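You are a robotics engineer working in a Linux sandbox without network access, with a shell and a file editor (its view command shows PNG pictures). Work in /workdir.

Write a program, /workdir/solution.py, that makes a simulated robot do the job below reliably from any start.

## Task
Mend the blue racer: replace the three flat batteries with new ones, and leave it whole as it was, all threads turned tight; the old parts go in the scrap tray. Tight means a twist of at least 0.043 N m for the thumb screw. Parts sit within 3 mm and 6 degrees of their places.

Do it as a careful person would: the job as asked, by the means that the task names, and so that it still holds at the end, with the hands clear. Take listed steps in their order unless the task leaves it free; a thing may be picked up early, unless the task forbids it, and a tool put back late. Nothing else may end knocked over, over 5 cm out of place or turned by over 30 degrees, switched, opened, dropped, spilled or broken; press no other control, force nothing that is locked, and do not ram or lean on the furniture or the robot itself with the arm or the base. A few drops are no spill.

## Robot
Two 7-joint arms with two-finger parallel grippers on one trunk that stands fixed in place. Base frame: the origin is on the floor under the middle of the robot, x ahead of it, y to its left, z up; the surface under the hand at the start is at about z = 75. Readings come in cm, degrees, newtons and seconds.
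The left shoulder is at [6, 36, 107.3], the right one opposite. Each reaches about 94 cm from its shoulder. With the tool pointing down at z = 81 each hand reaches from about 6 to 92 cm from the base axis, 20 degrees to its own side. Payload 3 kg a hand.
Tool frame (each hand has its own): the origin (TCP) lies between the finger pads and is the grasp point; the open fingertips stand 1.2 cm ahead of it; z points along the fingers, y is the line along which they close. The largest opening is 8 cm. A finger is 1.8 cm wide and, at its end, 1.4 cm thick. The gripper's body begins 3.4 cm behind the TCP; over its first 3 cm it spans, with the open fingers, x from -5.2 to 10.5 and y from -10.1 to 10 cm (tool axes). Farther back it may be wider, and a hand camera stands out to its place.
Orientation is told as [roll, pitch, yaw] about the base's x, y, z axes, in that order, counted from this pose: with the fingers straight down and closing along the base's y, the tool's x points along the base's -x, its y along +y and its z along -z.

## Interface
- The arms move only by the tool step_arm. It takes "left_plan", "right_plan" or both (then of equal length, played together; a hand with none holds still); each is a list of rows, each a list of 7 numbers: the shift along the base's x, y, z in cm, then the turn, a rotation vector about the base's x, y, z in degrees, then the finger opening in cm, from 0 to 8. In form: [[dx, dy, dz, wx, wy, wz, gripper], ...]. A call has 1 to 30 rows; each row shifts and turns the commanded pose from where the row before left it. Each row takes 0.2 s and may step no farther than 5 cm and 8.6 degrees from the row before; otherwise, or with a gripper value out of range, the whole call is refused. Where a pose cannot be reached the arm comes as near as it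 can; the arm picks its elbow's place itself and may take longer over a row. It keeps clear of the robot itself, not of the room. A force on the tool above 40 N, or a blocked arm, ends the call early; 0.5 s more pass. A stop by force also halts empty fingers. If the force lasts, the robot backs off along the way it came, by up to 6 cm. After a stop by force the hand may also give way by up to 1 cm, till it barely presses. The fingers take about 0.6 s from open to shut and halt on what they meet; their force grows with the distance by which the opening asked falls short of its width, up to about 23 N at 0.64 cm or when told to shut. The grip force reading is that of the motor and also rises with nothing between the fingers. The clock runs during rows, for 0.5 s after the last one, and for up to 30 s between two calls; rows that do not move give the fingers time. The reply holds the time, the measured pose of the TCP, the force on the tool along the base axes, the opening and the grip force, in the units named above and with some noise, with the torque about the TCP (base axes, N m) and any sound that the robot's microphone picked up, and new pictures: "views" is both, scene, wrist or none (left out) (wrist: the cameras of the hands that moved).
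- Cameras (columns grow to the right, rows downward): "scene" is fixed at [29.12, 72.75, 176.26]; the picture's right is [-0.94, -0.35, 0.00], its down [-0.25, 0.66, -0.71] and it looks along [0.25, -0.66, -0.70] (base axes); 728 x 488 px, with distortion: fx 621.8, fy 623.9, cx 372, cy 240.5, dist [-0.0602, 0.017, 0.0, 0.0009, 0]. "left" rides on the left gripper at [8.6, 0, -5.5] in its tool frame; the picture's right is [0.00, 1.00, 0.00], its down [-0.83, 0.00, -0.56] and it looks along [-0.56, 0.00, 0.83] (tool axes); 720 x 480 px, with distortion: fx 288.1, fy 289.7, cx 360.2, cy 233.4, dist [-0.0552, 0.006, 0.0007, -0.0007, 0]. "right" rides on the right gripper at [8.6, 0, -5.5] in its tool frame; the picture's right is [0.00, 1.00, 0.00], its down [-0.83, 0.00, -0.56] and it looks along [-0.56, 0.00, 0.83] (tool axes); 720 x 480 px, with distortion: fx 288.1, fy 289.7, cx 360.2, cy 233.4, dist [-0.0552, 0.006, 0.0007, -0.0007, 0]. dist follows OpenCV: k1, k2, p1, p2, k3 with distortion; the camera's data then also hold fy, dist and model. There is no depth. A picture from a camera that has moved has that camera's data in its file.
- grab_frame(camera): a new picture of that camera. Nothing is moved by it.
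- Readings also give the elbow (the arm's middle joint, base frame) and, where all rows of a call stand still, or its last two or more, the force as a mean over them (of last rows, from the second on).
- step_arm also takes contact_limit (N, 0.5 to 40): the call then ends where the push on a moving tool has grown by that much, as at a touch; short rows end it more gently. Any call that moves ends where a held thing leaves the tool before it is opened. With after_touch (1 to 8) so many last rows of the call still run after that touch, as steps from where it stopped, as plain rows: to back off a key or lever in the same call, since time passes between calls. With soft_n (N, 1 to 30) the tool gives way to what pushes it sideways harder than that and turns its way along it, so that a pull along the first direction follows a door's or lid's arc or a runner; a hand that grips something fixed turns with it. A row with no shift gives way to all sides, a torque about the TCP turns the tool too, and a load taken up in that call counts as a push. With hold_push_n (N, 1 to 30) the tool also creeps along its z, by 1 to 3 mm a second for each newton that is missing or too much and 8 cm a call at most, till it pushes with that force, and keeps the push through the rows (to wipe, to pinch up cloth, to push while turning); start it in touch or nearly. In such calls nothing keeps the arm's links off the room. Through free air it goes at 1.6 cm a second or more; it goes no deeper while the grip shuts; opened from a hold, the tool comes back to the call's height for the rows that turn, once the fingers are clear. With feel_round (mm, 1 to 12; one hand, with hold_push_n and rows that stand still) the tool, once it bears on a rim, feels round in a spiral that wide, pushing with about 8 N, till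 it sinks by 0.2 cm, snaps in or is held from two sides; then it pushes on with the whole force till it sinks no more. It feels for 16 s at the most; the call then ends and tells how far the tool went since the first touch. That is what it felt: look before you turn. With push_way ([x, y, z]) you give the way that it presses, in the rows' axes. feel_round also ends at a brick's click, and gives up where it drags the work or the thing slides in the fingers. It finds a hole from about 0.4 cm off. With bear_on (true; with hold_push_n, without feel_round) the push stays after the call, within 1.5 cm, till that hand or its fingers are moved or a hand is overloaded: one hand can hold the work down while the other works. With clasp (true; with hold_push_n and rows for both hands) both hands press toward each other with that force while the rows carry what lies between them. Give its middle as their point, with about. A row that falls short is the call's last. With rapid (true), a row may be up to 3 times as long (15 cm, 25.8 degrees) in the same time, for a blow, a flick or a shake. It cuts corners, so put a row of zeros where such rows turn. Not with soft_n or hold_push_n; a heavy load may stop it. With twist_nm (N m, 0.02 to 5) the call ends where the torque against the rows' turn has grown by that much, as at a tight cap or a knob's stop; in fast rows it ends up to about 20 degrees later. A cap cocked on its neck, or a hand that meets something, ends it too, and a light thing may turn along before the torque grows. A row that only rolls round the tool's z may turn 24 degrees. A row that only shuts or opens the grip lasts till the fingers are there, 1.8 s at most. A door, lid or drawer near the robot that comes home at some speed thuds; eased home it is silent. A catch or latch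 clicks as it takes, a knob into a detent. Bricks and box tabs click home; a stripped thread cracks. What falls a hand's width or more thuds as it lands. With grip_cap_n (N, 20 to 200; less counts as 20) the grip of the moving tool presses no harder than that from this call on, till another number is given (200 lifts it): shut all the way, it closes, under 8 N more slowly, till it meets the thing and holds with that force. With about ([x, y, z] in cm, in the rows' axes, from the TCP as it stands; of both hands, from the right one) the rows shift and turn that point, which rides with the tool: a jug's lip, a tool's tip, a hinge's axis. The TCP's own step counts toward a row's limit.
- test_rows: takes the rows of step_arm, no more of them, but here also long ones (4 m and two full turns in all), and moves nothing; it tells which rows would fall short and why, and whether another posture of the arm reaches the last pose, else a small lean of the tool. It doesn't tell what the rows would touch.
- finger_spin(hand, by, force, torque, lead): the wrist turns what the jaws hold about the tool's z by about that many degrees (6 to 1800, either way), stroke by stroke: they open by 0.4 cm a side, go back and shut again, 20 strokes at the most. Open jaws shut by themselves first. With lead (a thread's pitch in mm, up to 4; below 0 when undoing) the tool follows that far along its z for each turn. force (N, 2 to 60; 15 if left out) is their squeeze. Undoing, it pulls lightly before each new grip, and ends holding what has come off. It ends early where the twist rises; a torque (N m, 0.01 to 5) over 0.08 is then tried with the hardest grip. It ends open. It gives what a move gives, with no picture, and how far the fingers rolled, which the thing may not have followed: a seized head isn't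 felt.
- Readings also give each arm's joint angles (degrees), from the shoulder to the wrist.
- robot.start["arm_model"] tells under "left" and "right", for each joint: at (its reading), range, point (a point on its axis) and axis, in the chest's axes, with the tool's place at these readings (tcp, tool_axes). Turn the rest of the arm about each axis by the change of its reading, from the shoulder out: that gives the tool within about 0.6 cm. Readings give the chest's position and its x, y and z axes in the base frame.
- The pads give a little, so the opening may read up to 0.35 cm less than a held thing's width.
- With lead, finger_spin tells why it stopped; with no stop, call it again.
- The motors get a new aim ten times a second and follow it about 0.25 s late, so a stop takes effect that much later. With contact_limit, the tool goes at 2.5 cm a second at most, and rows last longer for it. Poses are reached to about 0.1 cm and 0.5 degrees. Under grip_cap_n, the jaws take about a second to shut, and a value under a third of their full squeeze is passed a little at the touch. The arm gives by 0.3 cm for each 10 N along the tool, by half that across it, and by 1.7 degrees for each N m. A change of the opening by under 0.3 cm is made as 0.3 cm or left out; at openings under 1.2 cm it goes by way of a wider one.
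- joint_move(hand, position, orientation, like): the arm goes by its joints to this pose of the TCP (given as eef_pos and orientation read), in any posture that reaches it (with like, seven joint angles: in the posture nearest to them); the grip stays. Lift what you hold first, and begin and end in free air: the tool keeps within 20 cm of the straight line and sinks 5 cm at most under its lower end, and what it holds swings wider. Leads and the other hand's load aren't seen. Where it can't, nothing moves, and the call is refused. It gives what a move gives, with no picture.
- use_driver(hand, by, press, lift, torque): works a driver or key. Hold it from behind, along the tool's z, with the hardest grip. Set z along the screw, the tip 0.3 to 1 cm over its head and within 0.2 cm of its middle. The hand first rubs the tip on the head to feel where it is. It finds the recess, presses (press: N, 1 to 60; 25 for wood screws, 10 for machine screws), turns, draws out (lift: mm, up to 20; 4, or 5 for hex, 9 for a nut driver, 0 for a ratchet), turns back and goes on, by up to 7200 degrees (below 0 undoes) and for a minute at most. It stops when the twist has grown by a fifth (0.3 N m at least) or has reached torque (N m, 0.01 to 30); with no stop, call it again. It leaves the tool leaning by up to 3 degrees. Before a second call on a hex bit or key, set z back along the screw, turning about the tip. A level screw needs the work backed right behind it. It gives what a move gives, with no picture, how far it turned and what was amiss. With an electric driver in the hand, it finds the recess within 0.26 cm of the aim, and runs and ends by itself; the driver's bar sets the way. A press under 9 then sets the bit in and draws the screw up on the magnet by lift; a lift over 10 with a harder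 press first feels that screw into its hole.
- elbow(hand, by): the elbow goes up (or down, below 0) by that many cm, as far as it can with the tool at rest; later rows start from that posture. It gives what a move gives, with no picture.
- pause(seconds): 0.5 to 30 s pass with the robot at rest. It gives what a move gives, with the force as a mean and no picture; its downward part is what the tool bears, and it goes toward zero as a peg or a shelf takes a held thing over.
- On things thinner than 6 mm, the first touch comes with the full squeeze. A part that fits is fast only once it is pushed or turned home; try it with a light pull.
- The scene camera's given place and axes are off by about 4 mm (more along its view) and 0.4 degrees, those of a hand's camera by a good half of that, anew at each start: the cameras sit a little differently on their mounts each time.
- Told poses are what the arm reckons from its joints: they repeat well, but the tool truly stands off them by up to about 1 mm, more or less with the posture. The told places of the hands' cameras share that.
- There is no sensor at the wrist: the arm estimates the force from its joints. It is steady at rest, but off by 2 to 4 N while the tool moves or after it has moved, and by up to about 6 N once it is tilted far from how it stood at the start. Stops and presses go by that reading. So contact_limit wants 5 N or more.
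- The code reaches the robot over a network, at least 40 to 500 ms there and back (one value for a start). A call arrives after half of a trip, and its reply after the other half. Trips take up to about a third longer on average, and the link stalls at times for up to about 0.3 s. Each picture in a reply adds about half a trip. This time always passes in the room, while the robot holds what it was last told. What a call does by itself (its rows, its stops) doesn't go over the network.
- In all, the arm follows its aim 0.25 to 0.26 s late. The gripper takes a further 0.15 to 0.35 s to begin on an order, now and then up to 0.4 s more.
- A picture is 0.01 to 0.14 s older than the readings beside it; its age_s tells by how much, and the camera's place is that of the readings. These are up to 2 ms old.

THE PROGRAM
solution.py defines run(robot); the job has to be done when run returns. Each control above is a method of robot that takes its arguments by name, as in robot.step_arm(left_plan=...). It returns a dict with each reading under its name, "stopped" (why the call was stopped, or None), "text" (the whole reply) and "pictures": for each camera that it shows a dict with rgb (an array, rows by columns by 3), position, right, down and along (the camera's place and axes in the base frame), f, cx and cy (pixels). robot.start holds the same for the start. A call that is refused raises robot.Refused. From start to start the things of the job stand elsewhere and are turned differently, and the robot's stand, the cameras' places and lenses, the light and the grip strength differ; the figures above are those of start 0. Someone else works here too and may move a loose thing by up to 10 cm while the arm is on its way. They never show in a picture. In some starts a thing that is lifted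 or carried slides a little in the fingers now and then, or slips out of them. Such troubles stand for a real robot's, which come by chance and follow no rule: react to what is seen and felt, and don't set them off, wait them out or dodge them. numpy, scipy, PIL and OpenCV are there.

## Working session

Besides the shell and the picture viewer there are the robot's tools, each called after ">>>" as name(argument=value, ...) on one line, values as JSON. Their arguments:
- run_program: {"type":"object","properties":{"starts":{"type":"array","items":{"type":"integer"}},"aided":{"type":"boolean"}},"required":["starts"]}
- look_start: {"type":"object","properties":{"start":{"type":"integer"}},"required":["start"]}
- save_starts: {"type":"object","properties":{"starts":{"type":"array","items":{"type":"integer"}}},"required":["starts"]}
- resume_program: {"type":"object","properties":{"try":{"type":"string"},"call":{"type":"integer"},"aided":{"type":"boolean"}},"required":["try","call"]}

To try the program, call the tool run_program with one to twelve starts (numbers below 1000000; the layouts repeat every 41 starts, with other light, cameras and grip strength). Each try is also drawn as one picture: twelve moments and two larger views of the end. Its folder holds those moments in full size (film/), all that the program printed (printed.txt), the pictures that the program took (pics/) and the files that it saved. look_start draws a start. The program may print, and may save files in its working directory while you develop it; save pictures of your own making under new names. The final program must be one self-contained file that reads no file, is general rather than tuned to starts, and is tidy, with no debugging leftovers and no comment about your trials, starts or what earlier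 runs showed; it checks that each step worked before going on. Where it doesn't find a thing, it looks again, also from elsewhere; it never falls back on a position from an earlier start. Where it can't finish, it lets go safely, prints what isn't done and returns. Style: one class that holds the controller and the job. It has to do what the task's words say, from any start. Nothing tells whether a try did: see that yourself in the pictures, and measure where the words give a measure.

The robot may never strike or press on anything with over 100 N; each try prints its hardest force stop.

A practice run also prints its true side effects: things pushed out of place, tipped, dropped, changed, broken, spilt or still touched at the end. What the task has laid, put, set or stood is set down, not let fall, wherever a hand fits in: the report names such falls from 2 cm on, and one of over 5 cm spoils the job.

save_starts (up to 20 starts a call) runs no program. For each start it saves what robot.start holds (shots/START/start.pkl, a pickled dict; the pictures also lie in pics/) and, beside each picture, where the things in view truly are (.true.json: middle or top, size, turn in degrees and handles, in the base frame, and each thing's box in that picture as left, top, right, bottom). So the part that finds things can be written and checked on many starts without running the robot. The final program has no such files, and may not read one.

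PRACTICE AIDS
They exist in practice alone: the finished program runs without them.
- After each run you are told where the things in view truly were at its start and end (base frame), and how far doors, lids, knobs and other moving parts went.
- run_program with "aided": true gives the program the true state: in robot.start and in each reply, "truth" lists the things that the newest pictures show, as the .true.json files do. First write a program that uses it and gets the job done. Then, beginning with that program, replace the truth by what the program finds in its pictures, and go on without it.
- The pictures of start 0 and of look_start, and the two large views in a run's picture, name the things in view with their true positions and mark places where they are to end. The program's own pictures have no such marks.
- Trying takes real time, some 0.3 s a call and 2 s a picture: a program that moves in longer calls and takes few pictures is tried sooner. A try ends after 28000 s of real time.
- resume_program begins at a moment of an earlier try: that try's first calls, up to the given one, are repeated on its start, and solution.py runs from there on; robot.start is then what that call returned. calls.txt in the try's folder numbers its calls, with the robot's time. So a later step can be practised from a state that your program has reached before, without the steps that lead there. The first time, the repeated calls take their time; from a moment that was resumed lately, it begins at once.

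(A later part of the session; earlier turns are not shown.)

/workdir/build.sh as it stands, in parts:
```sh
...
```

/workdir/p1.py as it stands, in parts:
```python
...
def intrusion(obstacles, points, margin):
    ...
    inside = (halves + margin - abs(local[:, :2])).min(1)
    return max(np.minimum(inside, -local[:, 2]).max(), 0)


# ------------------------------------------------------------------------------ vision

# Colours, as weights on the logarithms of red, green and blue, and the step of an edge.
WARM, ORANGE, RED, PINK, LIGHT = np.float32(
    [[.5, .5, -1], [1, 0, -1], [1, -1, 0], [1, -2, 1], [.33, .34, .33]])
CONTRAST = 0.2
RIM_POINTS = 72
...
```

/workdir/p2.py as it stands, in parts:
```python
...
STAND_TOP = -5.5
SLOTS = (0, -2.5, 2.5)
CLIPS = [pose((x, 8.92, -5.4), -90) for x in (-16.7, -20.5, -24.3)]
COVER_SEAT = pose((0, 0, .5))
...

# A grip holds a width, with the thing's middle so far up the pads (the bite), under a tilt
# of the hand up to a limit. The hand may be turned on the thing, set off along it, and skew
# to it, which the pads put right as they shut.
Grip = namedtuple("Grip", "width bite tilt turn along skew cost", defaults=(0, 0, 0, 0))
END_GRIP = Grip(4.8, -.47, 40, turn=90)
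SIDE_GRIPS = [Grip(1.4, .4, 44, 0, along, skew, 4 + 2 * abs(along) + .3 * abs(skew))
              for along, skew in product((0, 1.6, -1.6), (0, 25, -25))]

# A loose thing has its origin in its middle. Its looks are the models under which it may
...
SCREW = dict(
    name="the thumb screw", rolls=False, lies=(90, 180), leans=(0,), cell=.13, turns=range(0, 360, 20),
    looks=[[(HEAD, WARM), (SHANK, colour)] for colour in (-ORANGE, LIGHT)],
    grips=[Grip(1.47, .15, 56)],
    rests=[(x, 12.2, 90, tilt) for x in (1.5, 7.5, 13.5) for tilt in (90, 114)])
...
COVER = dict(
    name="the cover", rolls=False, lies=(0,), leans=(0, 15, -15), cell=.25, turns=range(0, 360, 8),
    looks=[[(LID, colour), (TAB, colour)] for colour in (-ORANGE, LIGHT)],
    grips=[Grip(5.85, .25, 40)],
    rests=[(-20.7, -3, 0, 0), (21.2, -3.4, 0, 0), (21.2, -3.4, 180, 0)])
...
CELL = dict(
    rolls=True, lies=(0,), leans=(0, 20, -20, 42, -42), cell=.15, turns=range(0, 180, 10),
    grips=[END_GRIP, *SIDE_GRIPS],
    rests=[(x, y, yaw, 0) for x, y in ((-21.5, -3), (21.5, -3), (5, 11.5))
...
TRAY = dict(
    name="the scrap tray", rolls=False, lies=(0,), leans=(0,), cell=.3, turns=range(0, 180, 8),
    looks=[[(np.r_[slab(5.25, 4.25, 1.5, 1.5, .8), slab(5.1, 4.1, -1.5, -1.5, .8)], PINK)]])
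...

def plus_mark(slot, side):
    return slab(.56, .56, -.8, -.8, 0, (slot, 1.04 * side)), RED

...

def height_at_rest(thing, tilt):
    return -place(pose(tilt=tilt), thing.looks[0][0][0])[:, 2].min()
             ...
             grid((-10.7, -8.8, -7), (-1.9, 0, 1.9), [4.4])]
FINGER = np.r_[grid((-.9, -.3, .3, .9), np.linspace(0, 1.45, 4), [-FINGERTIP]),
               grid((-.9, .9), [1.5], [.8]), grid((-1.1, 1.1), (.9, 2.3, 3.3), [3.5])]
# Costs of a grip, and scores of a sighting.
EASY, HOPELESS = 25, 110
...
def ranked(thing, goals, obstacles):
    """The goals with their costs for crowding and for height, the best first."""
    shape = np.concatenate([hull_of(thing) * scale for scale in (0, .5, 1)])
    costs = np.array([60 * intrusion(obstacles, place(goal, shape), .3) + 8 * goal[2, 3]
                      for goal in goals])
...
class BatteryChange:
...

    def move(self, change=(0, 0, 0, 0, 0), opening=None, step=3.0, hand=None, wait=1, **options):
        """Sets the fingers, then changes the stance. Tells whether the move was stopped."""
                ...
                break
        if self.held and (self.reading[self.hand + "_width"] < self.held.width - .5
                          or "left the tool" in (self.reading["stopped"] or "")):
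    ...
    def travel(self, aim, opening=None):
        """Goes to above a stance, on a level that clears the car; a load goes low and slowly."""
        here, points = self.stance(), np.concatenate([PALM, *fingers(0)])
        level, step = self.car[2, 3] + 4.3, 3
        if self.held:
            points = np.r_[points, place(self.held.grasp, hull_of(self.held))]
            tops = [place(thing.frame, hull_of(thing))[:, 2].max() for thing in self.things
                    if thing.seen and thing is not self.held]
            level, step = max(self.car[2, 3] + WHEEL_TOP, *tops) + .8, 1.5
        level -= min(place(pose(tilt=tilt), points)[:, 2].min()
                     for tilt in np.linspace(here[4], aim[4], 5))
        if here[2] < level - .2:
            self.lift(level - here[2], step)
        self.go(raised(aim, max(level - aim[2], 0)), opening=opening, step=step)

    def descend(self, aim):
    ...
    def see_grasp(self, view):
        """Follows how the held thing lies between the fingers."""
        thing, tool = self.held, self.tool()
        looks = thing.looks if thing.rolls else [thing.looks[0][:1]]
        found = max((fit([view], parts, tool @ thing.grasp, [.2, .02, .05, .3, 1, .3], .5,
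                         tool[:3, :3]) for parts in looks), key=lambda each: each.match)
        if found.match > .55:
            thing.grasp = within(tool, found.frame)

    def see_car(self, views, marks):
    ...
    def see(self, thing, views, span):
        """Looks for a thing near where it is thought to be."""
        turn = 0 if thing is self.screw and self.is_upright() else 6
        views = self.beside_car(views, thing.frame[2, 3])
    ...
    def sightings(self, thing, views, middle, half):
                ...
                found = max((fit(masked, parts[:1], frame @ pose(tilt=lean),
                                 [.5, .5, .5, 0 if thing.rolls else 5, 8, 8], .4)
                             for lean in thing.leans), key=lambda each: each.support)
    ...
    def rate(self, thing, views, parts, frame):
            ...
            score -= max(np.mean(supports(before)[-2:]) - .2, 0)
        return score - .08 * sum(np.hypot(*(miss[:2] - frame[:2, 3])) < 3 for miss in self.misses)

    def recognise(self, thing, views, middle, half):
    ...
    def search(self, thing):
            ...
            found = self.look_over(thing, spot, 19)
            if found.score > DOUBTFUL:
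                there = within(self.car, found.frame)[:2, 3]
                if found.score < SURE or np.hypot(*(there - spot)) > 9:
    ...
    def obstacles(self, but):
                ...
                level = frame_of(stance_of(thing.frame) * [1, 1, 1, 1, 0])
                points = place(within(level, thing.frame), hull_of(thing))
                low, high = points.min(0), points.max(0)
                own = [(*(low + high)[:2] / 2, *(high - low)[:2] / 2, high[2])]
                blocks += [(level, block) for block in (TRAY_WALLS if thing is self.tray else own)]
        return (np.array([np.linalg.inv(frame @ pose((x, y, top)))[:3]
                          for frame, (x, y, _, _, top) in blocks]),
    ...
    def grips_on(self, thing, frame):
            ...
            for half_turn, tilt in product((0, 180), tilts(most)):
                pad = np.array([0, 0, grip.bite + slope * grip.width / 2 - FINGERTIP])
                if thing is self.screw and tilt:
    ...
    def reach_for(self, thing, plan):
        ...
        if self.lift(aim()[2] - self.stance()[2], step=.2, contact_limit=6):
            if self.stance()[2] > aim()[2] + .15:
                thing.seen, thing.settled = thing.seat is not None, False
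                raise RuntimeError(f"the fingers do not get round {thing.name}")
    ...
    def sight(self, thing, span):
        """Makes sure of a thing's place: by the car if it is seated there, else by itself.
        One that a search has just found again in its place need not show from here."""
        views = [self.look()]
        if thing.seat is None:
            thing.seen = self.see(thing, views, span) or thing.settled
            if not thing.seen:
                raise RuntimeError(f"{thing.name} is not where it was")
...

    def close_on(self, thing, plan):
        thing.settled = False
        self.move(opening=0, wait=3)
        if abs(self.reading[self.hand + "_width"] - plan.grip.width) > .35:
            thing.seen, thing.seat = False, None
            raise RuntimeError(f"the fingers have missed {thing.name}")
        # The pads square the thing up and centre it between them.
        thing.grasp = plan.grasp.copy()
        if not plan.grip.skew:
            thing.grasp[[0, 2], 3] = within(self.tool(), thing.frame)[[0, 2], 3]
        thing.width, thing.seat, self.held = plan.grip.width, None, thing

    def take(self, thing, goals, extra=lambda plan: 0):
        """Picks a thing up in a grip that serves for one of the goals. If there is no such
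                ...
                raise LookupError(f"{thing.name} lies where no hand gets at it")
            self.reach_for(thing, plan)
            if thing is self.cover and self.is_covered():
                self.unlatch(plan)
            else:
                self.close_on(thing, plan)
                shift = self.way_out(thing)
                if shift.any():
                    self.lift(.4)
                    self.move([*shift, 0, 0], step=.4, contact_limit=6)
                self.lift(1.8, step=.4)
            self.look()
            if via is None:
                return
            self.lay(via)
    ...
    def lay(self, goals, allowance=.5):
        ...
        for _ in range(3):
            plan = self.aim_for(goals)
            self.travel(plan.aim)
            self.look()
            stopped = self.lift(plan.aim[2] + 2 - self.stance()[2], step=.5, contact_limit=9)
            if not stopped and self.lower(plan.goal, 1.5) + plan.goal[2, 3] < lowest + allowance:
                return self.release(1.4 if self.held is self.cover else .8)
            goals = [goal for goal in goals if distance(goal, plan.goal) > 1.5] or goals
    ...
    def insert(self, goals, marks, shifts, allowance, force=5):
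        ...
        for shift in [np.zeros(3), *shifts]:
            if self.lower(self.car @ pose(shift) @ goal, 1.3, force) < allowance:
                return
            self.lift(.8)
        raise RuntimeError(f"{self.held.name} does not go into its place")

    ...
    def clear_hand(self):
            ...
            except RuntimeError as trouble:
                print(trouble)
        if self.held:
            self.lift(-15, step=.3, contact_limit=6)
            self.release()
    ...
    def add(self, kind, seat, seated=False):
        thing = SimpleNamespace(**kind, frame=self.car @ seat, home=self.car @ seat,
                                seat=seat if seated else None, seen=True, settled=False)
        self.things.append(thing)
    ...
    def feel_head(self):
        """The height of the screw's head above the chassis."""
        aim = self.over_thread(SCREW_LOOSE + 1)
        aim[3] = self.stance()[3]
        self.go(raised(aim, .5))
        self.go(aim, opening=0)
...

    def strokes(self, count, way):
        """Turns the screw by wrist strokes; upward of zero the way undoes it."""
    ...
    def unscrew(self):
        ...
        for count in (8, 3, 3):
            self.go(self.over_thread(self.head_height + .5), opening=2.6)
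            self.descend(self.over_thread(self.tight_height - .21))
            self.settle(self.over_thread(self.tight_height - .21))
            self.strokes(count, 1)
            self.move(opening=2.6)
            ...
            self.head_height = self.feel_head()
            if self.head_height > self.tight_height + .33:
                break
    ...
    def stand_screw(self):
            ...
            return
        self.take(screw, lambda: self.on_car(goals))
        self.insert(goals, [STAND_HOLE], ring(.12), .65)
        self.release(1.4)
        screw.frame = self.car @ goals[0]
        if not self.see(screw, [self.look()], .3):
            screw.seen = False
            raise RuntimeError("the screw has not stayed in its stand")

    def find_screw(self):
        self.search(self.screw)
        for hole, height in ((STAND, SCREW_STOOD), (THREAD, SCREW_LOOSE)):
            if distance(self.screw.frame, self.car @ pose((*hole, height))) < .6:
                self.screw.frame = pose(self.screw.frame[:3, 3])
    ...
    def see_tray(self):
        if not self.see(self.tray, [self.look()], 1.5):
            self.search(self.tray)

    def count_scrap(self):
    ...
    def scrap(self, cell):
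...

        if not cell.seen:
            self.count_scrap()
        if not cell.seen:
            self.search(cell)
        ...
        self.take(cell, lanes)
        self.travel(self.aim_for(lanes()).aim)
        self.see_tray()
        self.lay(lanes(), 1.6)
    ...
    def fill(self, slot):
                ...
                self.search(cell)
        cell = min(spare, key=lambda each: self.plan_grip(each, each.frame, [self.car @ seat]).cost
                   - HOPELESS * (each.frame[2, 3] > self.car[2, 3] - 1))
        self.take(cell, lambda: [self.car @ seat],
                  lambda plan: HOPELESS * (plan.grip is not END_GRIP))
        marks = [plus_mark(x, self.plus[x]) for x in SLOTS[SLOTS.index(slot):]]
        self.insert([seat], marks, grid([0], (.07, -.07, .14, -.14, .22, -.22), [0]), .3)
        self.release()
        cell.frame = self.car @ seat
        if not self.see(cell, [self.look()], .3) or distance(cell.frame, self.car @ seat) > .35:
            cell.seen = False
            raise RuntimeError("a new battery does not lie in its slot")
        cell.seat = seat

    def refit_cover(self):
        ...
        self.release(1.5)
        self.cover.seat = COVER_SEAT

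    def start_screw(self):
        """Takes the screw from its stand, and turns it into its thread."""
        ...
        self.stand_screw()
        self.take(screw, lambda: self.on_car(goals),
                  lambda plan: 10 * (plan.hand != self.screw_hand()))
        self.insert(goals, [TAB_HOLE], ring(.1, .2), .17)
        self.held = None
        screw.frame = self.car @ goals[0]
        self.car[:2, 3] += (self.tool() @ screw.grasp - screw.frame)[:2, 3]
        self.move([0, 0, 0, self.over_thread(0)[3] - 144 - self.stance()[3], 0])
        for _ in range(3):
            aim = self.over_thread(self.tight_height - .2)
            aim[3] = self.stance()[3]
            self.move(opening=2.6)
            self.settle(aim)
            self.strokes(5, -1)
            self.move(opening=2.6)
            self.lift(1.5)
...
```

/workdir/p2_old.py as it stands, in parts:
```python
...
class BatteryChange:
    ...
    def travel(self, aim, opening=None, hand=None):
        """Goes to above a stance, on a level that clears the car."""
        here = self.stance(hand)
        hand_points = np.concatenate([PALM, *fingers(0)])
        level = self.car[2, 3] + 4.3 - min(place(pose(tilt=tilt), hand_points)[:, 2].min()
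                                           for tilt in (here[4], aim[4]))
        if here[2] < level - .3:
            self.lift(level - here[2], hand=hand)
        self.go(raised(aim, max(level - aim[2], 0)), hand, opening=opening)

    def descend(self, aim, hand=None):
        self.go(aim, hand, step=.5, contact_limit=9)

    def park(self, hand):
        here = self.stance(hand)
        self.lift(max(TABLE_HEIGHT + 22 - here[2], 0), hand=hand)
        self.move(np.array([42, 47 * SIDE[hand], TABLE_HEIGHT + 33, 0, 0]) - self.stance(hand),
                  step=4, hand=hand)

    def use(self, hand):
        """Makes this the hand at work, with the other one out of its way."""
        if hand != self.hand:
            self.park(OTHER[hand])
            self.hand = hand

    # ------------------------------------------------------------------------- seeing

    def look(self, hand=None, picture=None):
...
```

```bash
cd /workdir && cp p1.py p1_v2.py && cp p2.py p2_v2.py && cat ed.py && python3 - <<'E'
from ed import sub
sub([('''    return max(np.minimum(inside, -local[:, 2]).max(), 0)
''','''    return max(np.minimum(inside, -local[:, 2]).max(), 0)


def headroom(obstacles, points, margin):
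    """How far the points have to rise to be above all of the blocks."""
    frames, halves = obstacles
    local = frames[..., :3] @ points.T + frames[..., 3:]
    return -local[:, 2][(abs(local[:, :2]) < halves + margin).all(1)].min()
''')],f='p1.py')
sub([
('''SLOTS = (0, -2.5, 2.5)
''','''SLOTS, CONTACT_TOP = (0, -2.5, 2.5), .26
LEDGE, LANE = 4.1, 10.5
'''),
('''# A grip holds a width, with the thing's middle so far up the pads (the bite), under a tilt
# of the hand up to a limit. The hand may be turned on the thing, set off along it, and skew
# to it, which the pads put right as they shut.
Grip = namedtuple("Grip", "width bite tilt turn along skew cost", defaults=(0, 0, 0, 0))
END_GRIP = Grip(4.8, -.47, 40, turn=90)
SIDE_GRIPS = [Grip(1.4, .4, 44, 0, along, skew, 4 + 2 * abs(along) + .3 * abs(skew))
              for along, skew in product((0, 1.6, -1.6), (0, 25, -25))]
''','''# A grip holds a width, with the thing's middle so far up the pads (the bite) and aside on
# them, under a tilt of the hand up to a limit. The hand may be turned on the thing, set off
# along it, and skew to it, which the pads put right as they shut.
Grip = namedtuple("Grip", "width bite tilt cost turn along skew aside", defaults=(0, 0, 0, 0, 0))
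FULL_GRIP, RIM_GRIP = Grip(4.95, .4, 40, 0, 90, .08), Grip(4.8, -.37, 16, 12, 90)
CELL_GRIPS = [FULL_GRIP, Grip(4.95, .05, 40, 6, 90, .08), RIM_GRIP,
              *[Grip(1.4, bite, 44, 14 - 20 * bite + 2 * abs(along) + .3 * abs(skew), 0, along, skew)
                for bite, along, skew in product((.5, .2), (0, 1.6, -1.6), (0, 25, -25))]]
'''),
('''    name="the thumb screw", rolls=False, lies=(90, 180), leans=(0,), cell=.13, turns=range(0, 360, 20),
''','''    name="the thumb screw", rolls=False, lies=(90, 180), leans=(0,), wobble=(5, 8),
    cell=.13, turns=range(0, 360, 20),
'''),
("grips=[Grip(1.47, .15, 56)],","grips=[Grip(1.47, .5, 0, aside=.35), Grip(1.47, .15, 56, 8)],"),
('''leans=(0, 15, -15), cell=.25, turns''','''leans=(0, 15, -15), wobble=(5, 8),
    cell=.25, turns'''),
("grips=[Grip(5.85, .25, 40)],","grips=[Grip(5.85, .33, 40)],"),
('''leans=(0, 20, -20, 42, -42), cell=.15, turns=range(0, 180, 10),
    grips=[END_GRIP, *SIDE_GRIPS],''','''leans=(0, 20, -20, 42, -42), wobble=(0, 8),
    cell=.15, turns=range(0, 180, 10), grips=CELL_GRIPS,'''),
('''leans=(0,), cell=.3, turns''','''leans=(0,), wobble=(0, 0),
    cell=.3, turns'''),
('''def height_at_rest(''','''def bulk_of(thing):
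    """Points all over a thing."""
    return np.concatenate([hull_of(thing) * [scale, scale, 1] for scale in np.linspace(0, 1, 4)])


def height_at_rest('''),
('''    shape = np.concatenate([hull_of(thing) * scale for scale in (0, .5, 1)])
''','''    shape = bulk_of(thing)
'''),
('''FINGER = np.r_[grid((-.9, -.3, .3, .9), np.linspace(0, 1.45, 4), [-FINGERTIP]),
               grid((-.9, .9), [1.5], [.8]), grid((-1.1, 1.1), (.9, 2.3, 3.3), [3.5])]''',
'''FINGER = np.r_[grid((-.9, -.3, .3, .9), np.linspace(0, 1.45, 4), [-FINGERTIP]),
               grid((-.9, .9), (0, 1.5), (-.2, .8)), grid((-1, 1), (.5, 2.4), [2.1]),
               grid((-1.1, 1.1), (.9, 2.3, 3.3), [3.5])]'''),
# travel
('''        """Goes to above a stance, on a level that clears the car; a load goes low and slowly."""
        here, points = self.stance(), np.concatenate([PALM, *fingers(0)])
        level, step = self.car[2, 3] + 4.3, 3
        if self.held:
            points = np.r_[points, place(self.held.grasp, hull_of(self.held))]
            tops = [place(thing.frame, hull_of(thing))[:, 2].max() for thing in self.things
                    if thing.seen and thing is not self.held]
            level, step = max(self.car[2, 3] + WHEEL_TOP, *tops) + .8, 1.5
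        level -= min(place(pose(tilt=tilt), points)[:, 2].min()
                     for tilt in np.linspace(here[4], aim[4], 5))
        if here[2] < level - .2:
            self.lift(level - here[2], step)
        self.go(raised(aim, max(level - aim[2], 0)), opening=opening, step=step)
''','''        """Goes to above a stance, on a level that clears the car."""
        if self.held:
            return self.carry(aim)
        here, points = self.stance(), np.concatenate([PALM, *fingers(0)])
        level = self.car[2, 3] + 4.3 - min(place(pose(tilt=tilt), points)[:, 2].min()
                                           for tilt in np.linspace(here[4], aim[4], 5))
        if here[2] < level - .2:
            self.lift(level - here[2], 3)
        self.go(raised(aim, max(level - aim[2], 0)), opening=opening)

    def carry(self, aim):
        """Takes a load to above a stance, slowly and no higher than it has to. A battery
        crosses the car's side in the middle, away from the nooks of the jig."""
        thing, stops = self.held, [aim]
        inner, outer = sorted((self.stance(), aim), key=lambda end: distance(frame_of(end), self.car))
        (x, y), (_, beyond) = (within(self.car, frame_of(end))[:2, 3] for end in (inner, outer))
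        if thing.rolls and abs(x) < 5 and abs(y) < 5.6 < beyond:
            stops.insert(0, np.r_[place(self.car, (x, LANE, TABLE)), inner[3:]])
        points = np.concatenate([PALM, *fingers(thing.width), place(thing.grasp, bulk_of(thing))])
        obstacles = self.obstacles(thing)
        for stop in stops:
            path = np.linspace(self.stance(), stop, 40) * [1, 1, 0, 1, 1]
            level = max(stop[2], *(headroom(obstacles, place(frame_of(stance), points), .8) + .7
                                   for stance in path))
            if abs(level - self.stance()[2]) > .2:
                self.lift(level - self.stance()[2], 1.5)
            self.go(raised(stop, level - stop[2]), step=1.5)
'''),
('''        """Follows how the held thing lies between the fingers."""
        thing, tool = self.held, self.tool()
        looks = thing.looks if thing.rolls else [thing.looks[0][:1]]
        found = max((fit([view], parts, tool @ thing.grasp, [.2, .02, .05, .3, 1, .3], .5,
                         tool[:3, :3]) for parts in looks), key=lambda each: each.match)
        if found.match > .55:
            thing.grasp = within(tool, found.frame)
''','''        """Follows how the held thing lies between the fingers: as they have shut on it,
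        and then as it sinks under its weight."""
        thing, tool = self.held, self.tool()
        looks = thing.looks if thing.rolls else [thing.looks[0][:1]]
        slack = [.03, .02, .3, .3, 1, .3] if thing.lifted else [.15, .02, .07, .3, 1, .3]
        found = max((fit([view], parts, pose(-sunk * UP) @ tool @ thing.grasp, slack, 0,
                         pose(yaw=self.stance()[3])[:3, :3])
                     for parts, sunk in product(looks, (0, .2, .4) if thing.lifted else [0])),
                    key=lambda each: each.match)
        if found.match > .55:
            thing.grasp = within(tool, found.frame)
        thing.lifted = True
'''),
("turn = 0 if thing is self.screw and self.is_upright() else 6","turn = 0 if thing is self.screw and self.is_upright() else 4 * span"),
("[.5, .5, .5, 0 if thing.rolls else 5, 8, 8], .4)","[.5, .5, .5, *thing.wobble, 8], .4)"),
('''        return score - .08 * sum(np.hypot(*(miss[:2] - frame[:2, 3])) < 3 for miss in self.misses)
''','''        if score < .7:
            score -= .08 * sum(np.hypot(*(miss[:2] - frame[:2, 3])) < 3 for miss in self.misses)
        return score
'''),
('''                points = place(within(level, thing.frame), hull_of(thing))
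                low, high = points.min(0), points.max(0)
                own = [(*(low + high)[:2] / 2, *(high - low)[:2] / 2, high[2])]
                blocks += [(level, block) for block in (TRAY_WALLS if thing is self.tray else own)]
''','''                own = [block_round(place(within(level, thing.frame), shape))
                       for shape, _ in thing.looks[0]]
                blocks += [(level, block) for block in (TRAY_WALLS if thing is self.tray else own)]
'''),
('''def plus_mark(''','''def block_round(points):
    low, high = points.min(0), points.max(0)
    return *(low + high)[:2] / 2, *(high - low)[:2] / 2, high[2]


def plus_mark('''),
("pad = np.array([0, 0, grip.bite + slope","pad = np.array([grip.aside, 0, grip.bite + slope"),
('''            if self.stance()[2] > aim()[2] + .15:
''','''            if self.stance()[2] > aim()[2] + .15 + max(plan.grip.bite, 0) / 2:
'''),
('''        One that a search has just found again in its place need not show from here."""
        views = [self.look()]
        if thing.seat is None:
            thing.seen = self.see(thing, views, span) or thing.settled
''','''        One that is hidden, or that a search has just found again in its place, need not show."""
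        views = [self.look()]
        if thing.seat is None:
            line = outline(self.beside_car(views, thing.frame[2, 3])[0], thing.frame,
                           thing.looks[0][0][0], np.eye(3))
            hidden = line is None or len(line[0]) < RIM_POINTS / 3
            thing.seen = hidden or self.see(thing, views, span) or thing.settled
'''),
('''    def close_on(self, thing, plan):
        thing.settled = False
        self.move(opening=0, wait=3)
        if abs(self.reading[self.hand + "_width"] - plan.grip.width) > .35:
            thing.seen, thing.seat = False, None
            raise RuntimeError(f"the fingers have missed {thing.name}")
        # The pads square the thing up and centre it between them.
        thing.grasp = plan.grasp.copy()
        if not plan.grip.skew:
            thing.grasp[[0, 2], 3] = within(self.tool(), thing.frame)[[0, 2], 3]
        thing.width, thing.seat, self.held = plan.grip.width, None, thing
''','''    def width(self):
        return self.reading[self.hand + "_width"]

    def close_on(self, thing, plan):
        thing.settled = thing.lifted = False
        self.move(opening=0, wait=3)
        if abs(self.width() - plan.grip.width) > .35:
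            thing.seen, thing.seat = False, None
            raise RuntimeError(f"the fingers have missed {thing.name}")
        # The pads square the thing up and centre it between them.
        thing.grasp = plan.grasp.copy()
        if not plan.grip.skew:
            thing.grasp[[0, 2], 3] = within(self.tool(), thing.frame)[[0, 2], 3]
        thing.width, thing.seat, self.held = self.width(), None, thing

    def in_bay(self, cell):
        frame = within(self.car, cell.frame)
        return (abs(frame[:3, 3] - [0, 0, -.1]) < [2.9, .5, .3]).all() and abs(frame[1, 0]) > .99

    def lift_out(self, cell, plan):
        """In the bay only the rims of a battery's ends stand above the contacts. It is
        lifted by these on to the ledge beside the bay, and takes a full grip there."""
        floor = self.stance()
        self.touch(.8)
        floor[2] = min(self.stance()[2], self.car[2, 3] + FINGERTIP + .2)
        for height in (CONTACT_TOP, CONTACT_TOP + .1):
            self.move(opening=plan.opening)
            self.settle(raised(floor, height))
            self.move(opening=0, wait=3)
            if self.width() < 5.1:
                break
        self.close_on(cell, plan)
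        obstacles = self.obstacles(cell)
        ledge = min((floor + np.r_[self.car[:3, :3] @ [x, LEDGE, .25], 0, 0] for x in (-1.25, 1.25)),
                    key=lambda stance: self.strain(self.hand, stance, 5.8, obstacles))
        self.lift(1.25, step=.2)
        self.go(raised(ledge, 1.3), step=.7)
        self.touch(1)
        self.held, cell.frame = None, self.tool() @ cell.grasp
        cell.frame[2, 3] = floor[2] - FINGERTIP + height_at_rest(cell, 0)
        self.move(opening=5.8)
        self.lift(ledge[2] - self.stance()[2], step=.3, contact_limit=6)
        self.close_on(cell, plan)
'''),
('''            self.reach_for(thing, plan)
            if thing is self.cover and self.is_covered():
                self.unlatch(plan)
            else:
                self.close_on(thing, plan)
                shift = self.way_out(thing)
                if shift.any():
                    self.lift(.4)
                    self.move([*shift, 0, 0], step=.4, contact_limit=6)
                self.lift(1.8, step=.4)
            self.look()
            if via is None:
''','''            self.misses.append(plan.aim)
            self.reach_for(thing, plan)
            self.pick(thing, plan)
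            self.misses.pop()
            if via is None:
'''),
('''    def take(self, thing, goals''','''    def pick(self, thing, plan):
        """Shuts the fingers on a thing, and lifts it clear."""
        if thing is self.cover and self.is_covered():
            return self.unlatch(plan)
        if plan.grip is RIM_GRIP and self.in_bay(thing):
            self.lift_out(thing, plan)
        else:
            self.close_on(thing, plan)
            self.look()
        shift = self.way_out(thing)
        if shift.any():
            self.lift(.4)
            self.move([*shift, 0, 0], step=.4, contact_limit=6)
        self.lift(.8 if thing.rolls else 1.6, step=.4)

    def take(self, thing, goals'''),
('''            plan = self.aim_for(goals)
            self.travel(plan.aim)
            self.look()
''','''            plan = self.aim_for(goals)
            self.travel(raised(plan.aim, 2))
            self.look()
'''),
('''        self.travel(plan.aim)
        if marks and not self.see_car([self.look()], marks):
            self.find_marks(marks)
            self.travel(self.aim_for([self.car @ goal]).aim)
''','''        self.travel(raised(plan.aim, 2.6))
        if marks and not self.see_car([self.look()], marks):
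            self.find_marks(marks)
            self.travel(raised(self.aim_for([self.car @ goal]).aim, 2.6))
'''),
('''            if self.lower(self.car @ pose(shift) @ goal, 1.3, force) < allowance:
                return
            self.lift(.8)
''','''            excess = self.lower(self.car @ pose(shift) @ goal, 1.3, force)
            if excess < allowance or "snap" in self.reading["text"]:
                return
            self.lift(.8)
            self.look()
'''),
('''                print(trouble)
                self.misses.append(self.stance())
''','''                print(trouble)
'''),
('''        aim = self.over_thread(SCREW_LOOSE + 1)
        aim[3] = self.stance()[3]
''','''        aim = self.over_thread(SCREW_LOOSE + 1)
'''),
("self.tight_height + .33:","self.tight_height + .3:"),
('''        if not self.see(self.tray, [self.look()], 1.5):
            self.search(self.tray)
''','''        load = [cell for cell in self.flat if cell.seen and self.in_tray(cell)]
        before = self.tray.frame
        if not self.see(self.tray, [self.look()], 1.5):
            self.search(self.tray)
        for cell in load:
            cell.frame = pose((self.tray.frame - before)[:3, 3]) @ cell.frame
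'''),
('''            if found.score > DOUBTFUL:
                cell.frame, cell.seen''','''            if found.score > 2 * DOUBTFUL:
                cell.frame, cell.seen'''),
('''        if not cell.seen:
            self.count_scrap()
''','''        if not cell.seen and distance(cell.frame, self.tray.frame) < 12:
            self.count_scrap()
'''),
('''        self.travel(self.aim_for(lanes()).aim)
''','''        self.travel(raised(self.aim_for(lanes()).aim, 4.5))
'''),
('''        cell = min(spare, key=lambda each: self.plan_grip(each, each.frame, [self.car @ seat]).cost
                   - HOPELESS * (each.frame[2, 3] > self.car[2, 3] - 1))
        self.take(cell, lambda: [self.car @ seat],
                  lambda plan: HOPELESS * (plan.grip is not END_GRIP))
        marks = [plus_mark(x, self.plus[x]) for x in SLOTS[SLOTS.index(slot):]]
        self.insert([seat], marks, grid([0], (.07, -.07, .14, -.14, .22, -.22), [0]), .3)
        self.release()
        cell.frame = self.car @ seat
        if not self.see(cell, [self.look()], .3) or distance(cell.frame, self.car @ seat) > .35:
            cell.seen = False
            raise RuntimeError("a new battery does not lie in its slot")
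        cell.seat = seat
''','''        mouth = pose(UP * (CONTACT_TOP + FULL_GRIP.bite - seat[2, 3])) @ seat
        cell = min(spare, key=lambda each: self.plan_grip(each, each.frame, [self.car @ mouth]).cost
                   - HOPELESS * (each.frame[2, 3] > self.car[2, 3] - 1))
        self.take(cell, lambda: [self.car @ mouth], lambda plan: HOPELESS * (not plan.grip.turn))
        marks = [plus_mark(x, self.plus[x]) for x in SLOTS[SLOTS.index(slot):]]
        self.insert([mouth], marks, grid([0], (.1, -.1, .2, -.2), [0]), .22)
        self.release()
        cell.frame = self.car @ seat
        shows = self.see(cell, [self.look()], .3) and distance(cell.frame, self.car @ seat) < .35
        if not shows or not self.press_home(cell):
            cell.seen = False
            raise RuntimeError("a new battery does not lie in its slot")
        cell.seat = seat

    def press_home(self, cell):
        """Presses on a battery in its slot, and tells whether it lies as low as it should."""
        top = np.r_[cell.frame[:3, 3] + (.7 + FINGERTIP) * UP, self.stance()[3:]]
        self.go(raised(top, 1), opening=0)
        self.touch(1.5, 7)
        excess = self.stance()[2] - top[2]
        self.lift(1.5)
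        return abs(excess) < .27
'''),
('''        self.cover.seat = COVER_SEAT

    def start''','''        self.cover.seat, self.cover.frame = COVER_SEAT, self.car @ COVER_SEAT

    def start'''),
('''        self.take(screw, lambda: self.on_car(goals),
                  lambda plan: 10 * (plan.hand != self.screw_hand()))
        self.insert(goals, [TAB_HOLE], ring(.1, .2), .17)
        self.held = None
        screw.frame = self.car @ goals[0]
        self.car[:2, 3] += (self.tool() @ screw.grasp - screw.frame)[:2, 3]
        self.move([0, 0, 0, self.over_thread(0)[3] - 144 - self.stance()[3], 0])
        for _ in range(3):
            aim = self.over_thread(self.tight_height - .2)
            aim[3] = self.stance()[3]
            self.move(opening=2.6)
            self.settle(aim)
            self.strokes(5, -1)
''','''        self.take(screw, lambda: self.on_car(goals))
        self.insert(goals, [TAB_HOLE], ring(.1, .2), .22)
        self.release(1.2)
        screw.frame, self.head_height = self.car @ goals[0], SCREW_LOOSE + .425
        self.use(self.screw_hand())
        if not self.centre_on_head():
            screw.seen = False
            raise RuntimeError("the screw has not stayed in its hole")
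        for _ in range(3):
            self.grip_height(self.tight_height - .2)
            self.strokes(6, -1)
'''),
('''            self.go(self.over_thread(self.head_height + .5), opening=2.6)
            self.descend(self.over_thread(self.tight_height - .21))
            self.settle(self.over_thread(self.tight_height - .21))
''','''            self.grip_height(self.tight_height - .2)
'''),
('''        self.go(self.over_thread(self.head_height + .5), opening=2.6)
        self.descend(self.over_thread(self.head_height - .575))
''','''        self.grip_height(self.head_height - .575)
'''),
('''    def strokes(self''','''    def grip_height(self, height):
        """Brings the open fingers round the screw's head, with their tips at a height."""
        self.go(self.over_thread(self.head_height + .5), opening=2.6)
        self.descend(self.over_thread(height))
        self.settle(self.over_thread(height))

    def strokes(self'''),
],f='p2.py')
import re
s=open('p2.py').read()
a,b=s.split('    def width(self):\n        return self.reading[self.hand + "_width"]\n\n')
s=(a+b).replace('self.reading[self.hand + "_width"]','self.width()').replace('    def move(self,','    def width(self):\n        return self.reading[self.hand + "_width"]\n\n    def move(self,')
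s=s.replace('seen=True, settled=False)','seen=True, settled=False,\n                                lifted=False)').replace('grip_height','surround_head')
open('p2.py','w').write(s)
E
sed -i 's/tuple(plan.grip)\[3:6\]/tuple(plan.grip)[1:2]+tuple(plan.grip)[4:7]/' wrap.py; ./build.sh; cat t8.py
```

```text
def sub(pairs,f='p2.py'):
    s=open(f).read()
    for a,b in pairs:
        assert s.count(a)==1,(s.count(a),a)
        s=s.replace(a,b)
    open(f,'w').write(s)
import final as F,numpy as np,time,sys
from types import SimpleNamespace as NS
np.set_printoptions(suppress=True,linewidth=200,precision=1)
def job(bx,by,tray=(20.6,7.8,-90)):
    j=F.BatteryChange(NS(start={}));j.car=F.pose((bx,by,83.1),90);j.hand='left' if by>0 else 'right'
    j.screw=j.add(F.SCREW,F.pose((*F.THREAD,F.SCREW_LOOSE)));j.cover=j.add(F.COVER,F.COVER_SEAT,True)
    j.flat=[j.add(F.FLAT_CELL,F.pose((x,0,-.1),90),True) for x in sorted(F.SLOTS)];j.new=[j.add(F.NEW_CELL,c) for c in F.CLIPS]
    j.tray=j.add(F.TRAY,F.pose((*tray[:2],F.BOARD+1.5),tray[2]-90));return j
def do(j,th,goals,extra=lambda p:0):
    t=time.time();p=j.plan_grip(th,th.frame,goals,extra)
    if p.cost>=F.HOPELESS: return 'NONE'
    j.hand=p.hand;j.held=th;th.grasp=p.grasp;th.width=p.grip.width;q=j.aim_for(goals);th.frame=q.goal;j.held=None
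    g=F.stance_of(F.within(j.tray.frame if 'flat' in th.name else j.car,q.goal))
    return f"{p.hand[0]}{p.cost:.0f}"+(f"t{p.aim[4]:.0f}/{q.aim[4]:.0f}" if abs(p.aim[4])+abs(q.aim[4])>.5 else '')+('S' if th.rolls and not p.grip.turn else '')+(f"({g[1]:.0f},{g[2]:.1f},{g[3]:.0f})" if 'flat' in th.name and (g[2]>-.3 or abs(np.sin(np.radians(g[3])))>.1) else f'@{g[0]:.0f}' if th is j.cover else '')+(f' T{time.time()-t:.1f}' if time.time()-t>1 else '')
if __name__=='__main__':
  for bx,by,tr in [(63.3,12,(-3.4,13.2,-168))]+[(x,y,(20.6,7.8,-90)) for x in (63.3,73.3,78.3) for y in (-8,-3,2,7,12)]:
    j=job(bx,by,tr);o=[do(j,j.screw,j.on_car(F.upright(F.STAND,F.SCREW_STOOD))),do(j,j.cover,j.rests(j.cover),j.room_to_hold),'|']
    o+=[do(j,c,[j.tray.frame@l for l in F.TRAY_LANES]) for c in j.flat]+['|'];j.plus={0:1,-2.5:-1,2.5:-1}
    o+=[do(j,c,[j.car@j.cell_seat(s)]) for c,s in zip(j.new,F.SLOTS)]+['|',do(j,j.cover,[j.car@F.COVER_SEAT],j.room_to_hold),do(j,j.screw,j.on_car(F.upright(F.THREAD,F.SCREW_LOOSE)))]
    print(bx,by,*o)
```

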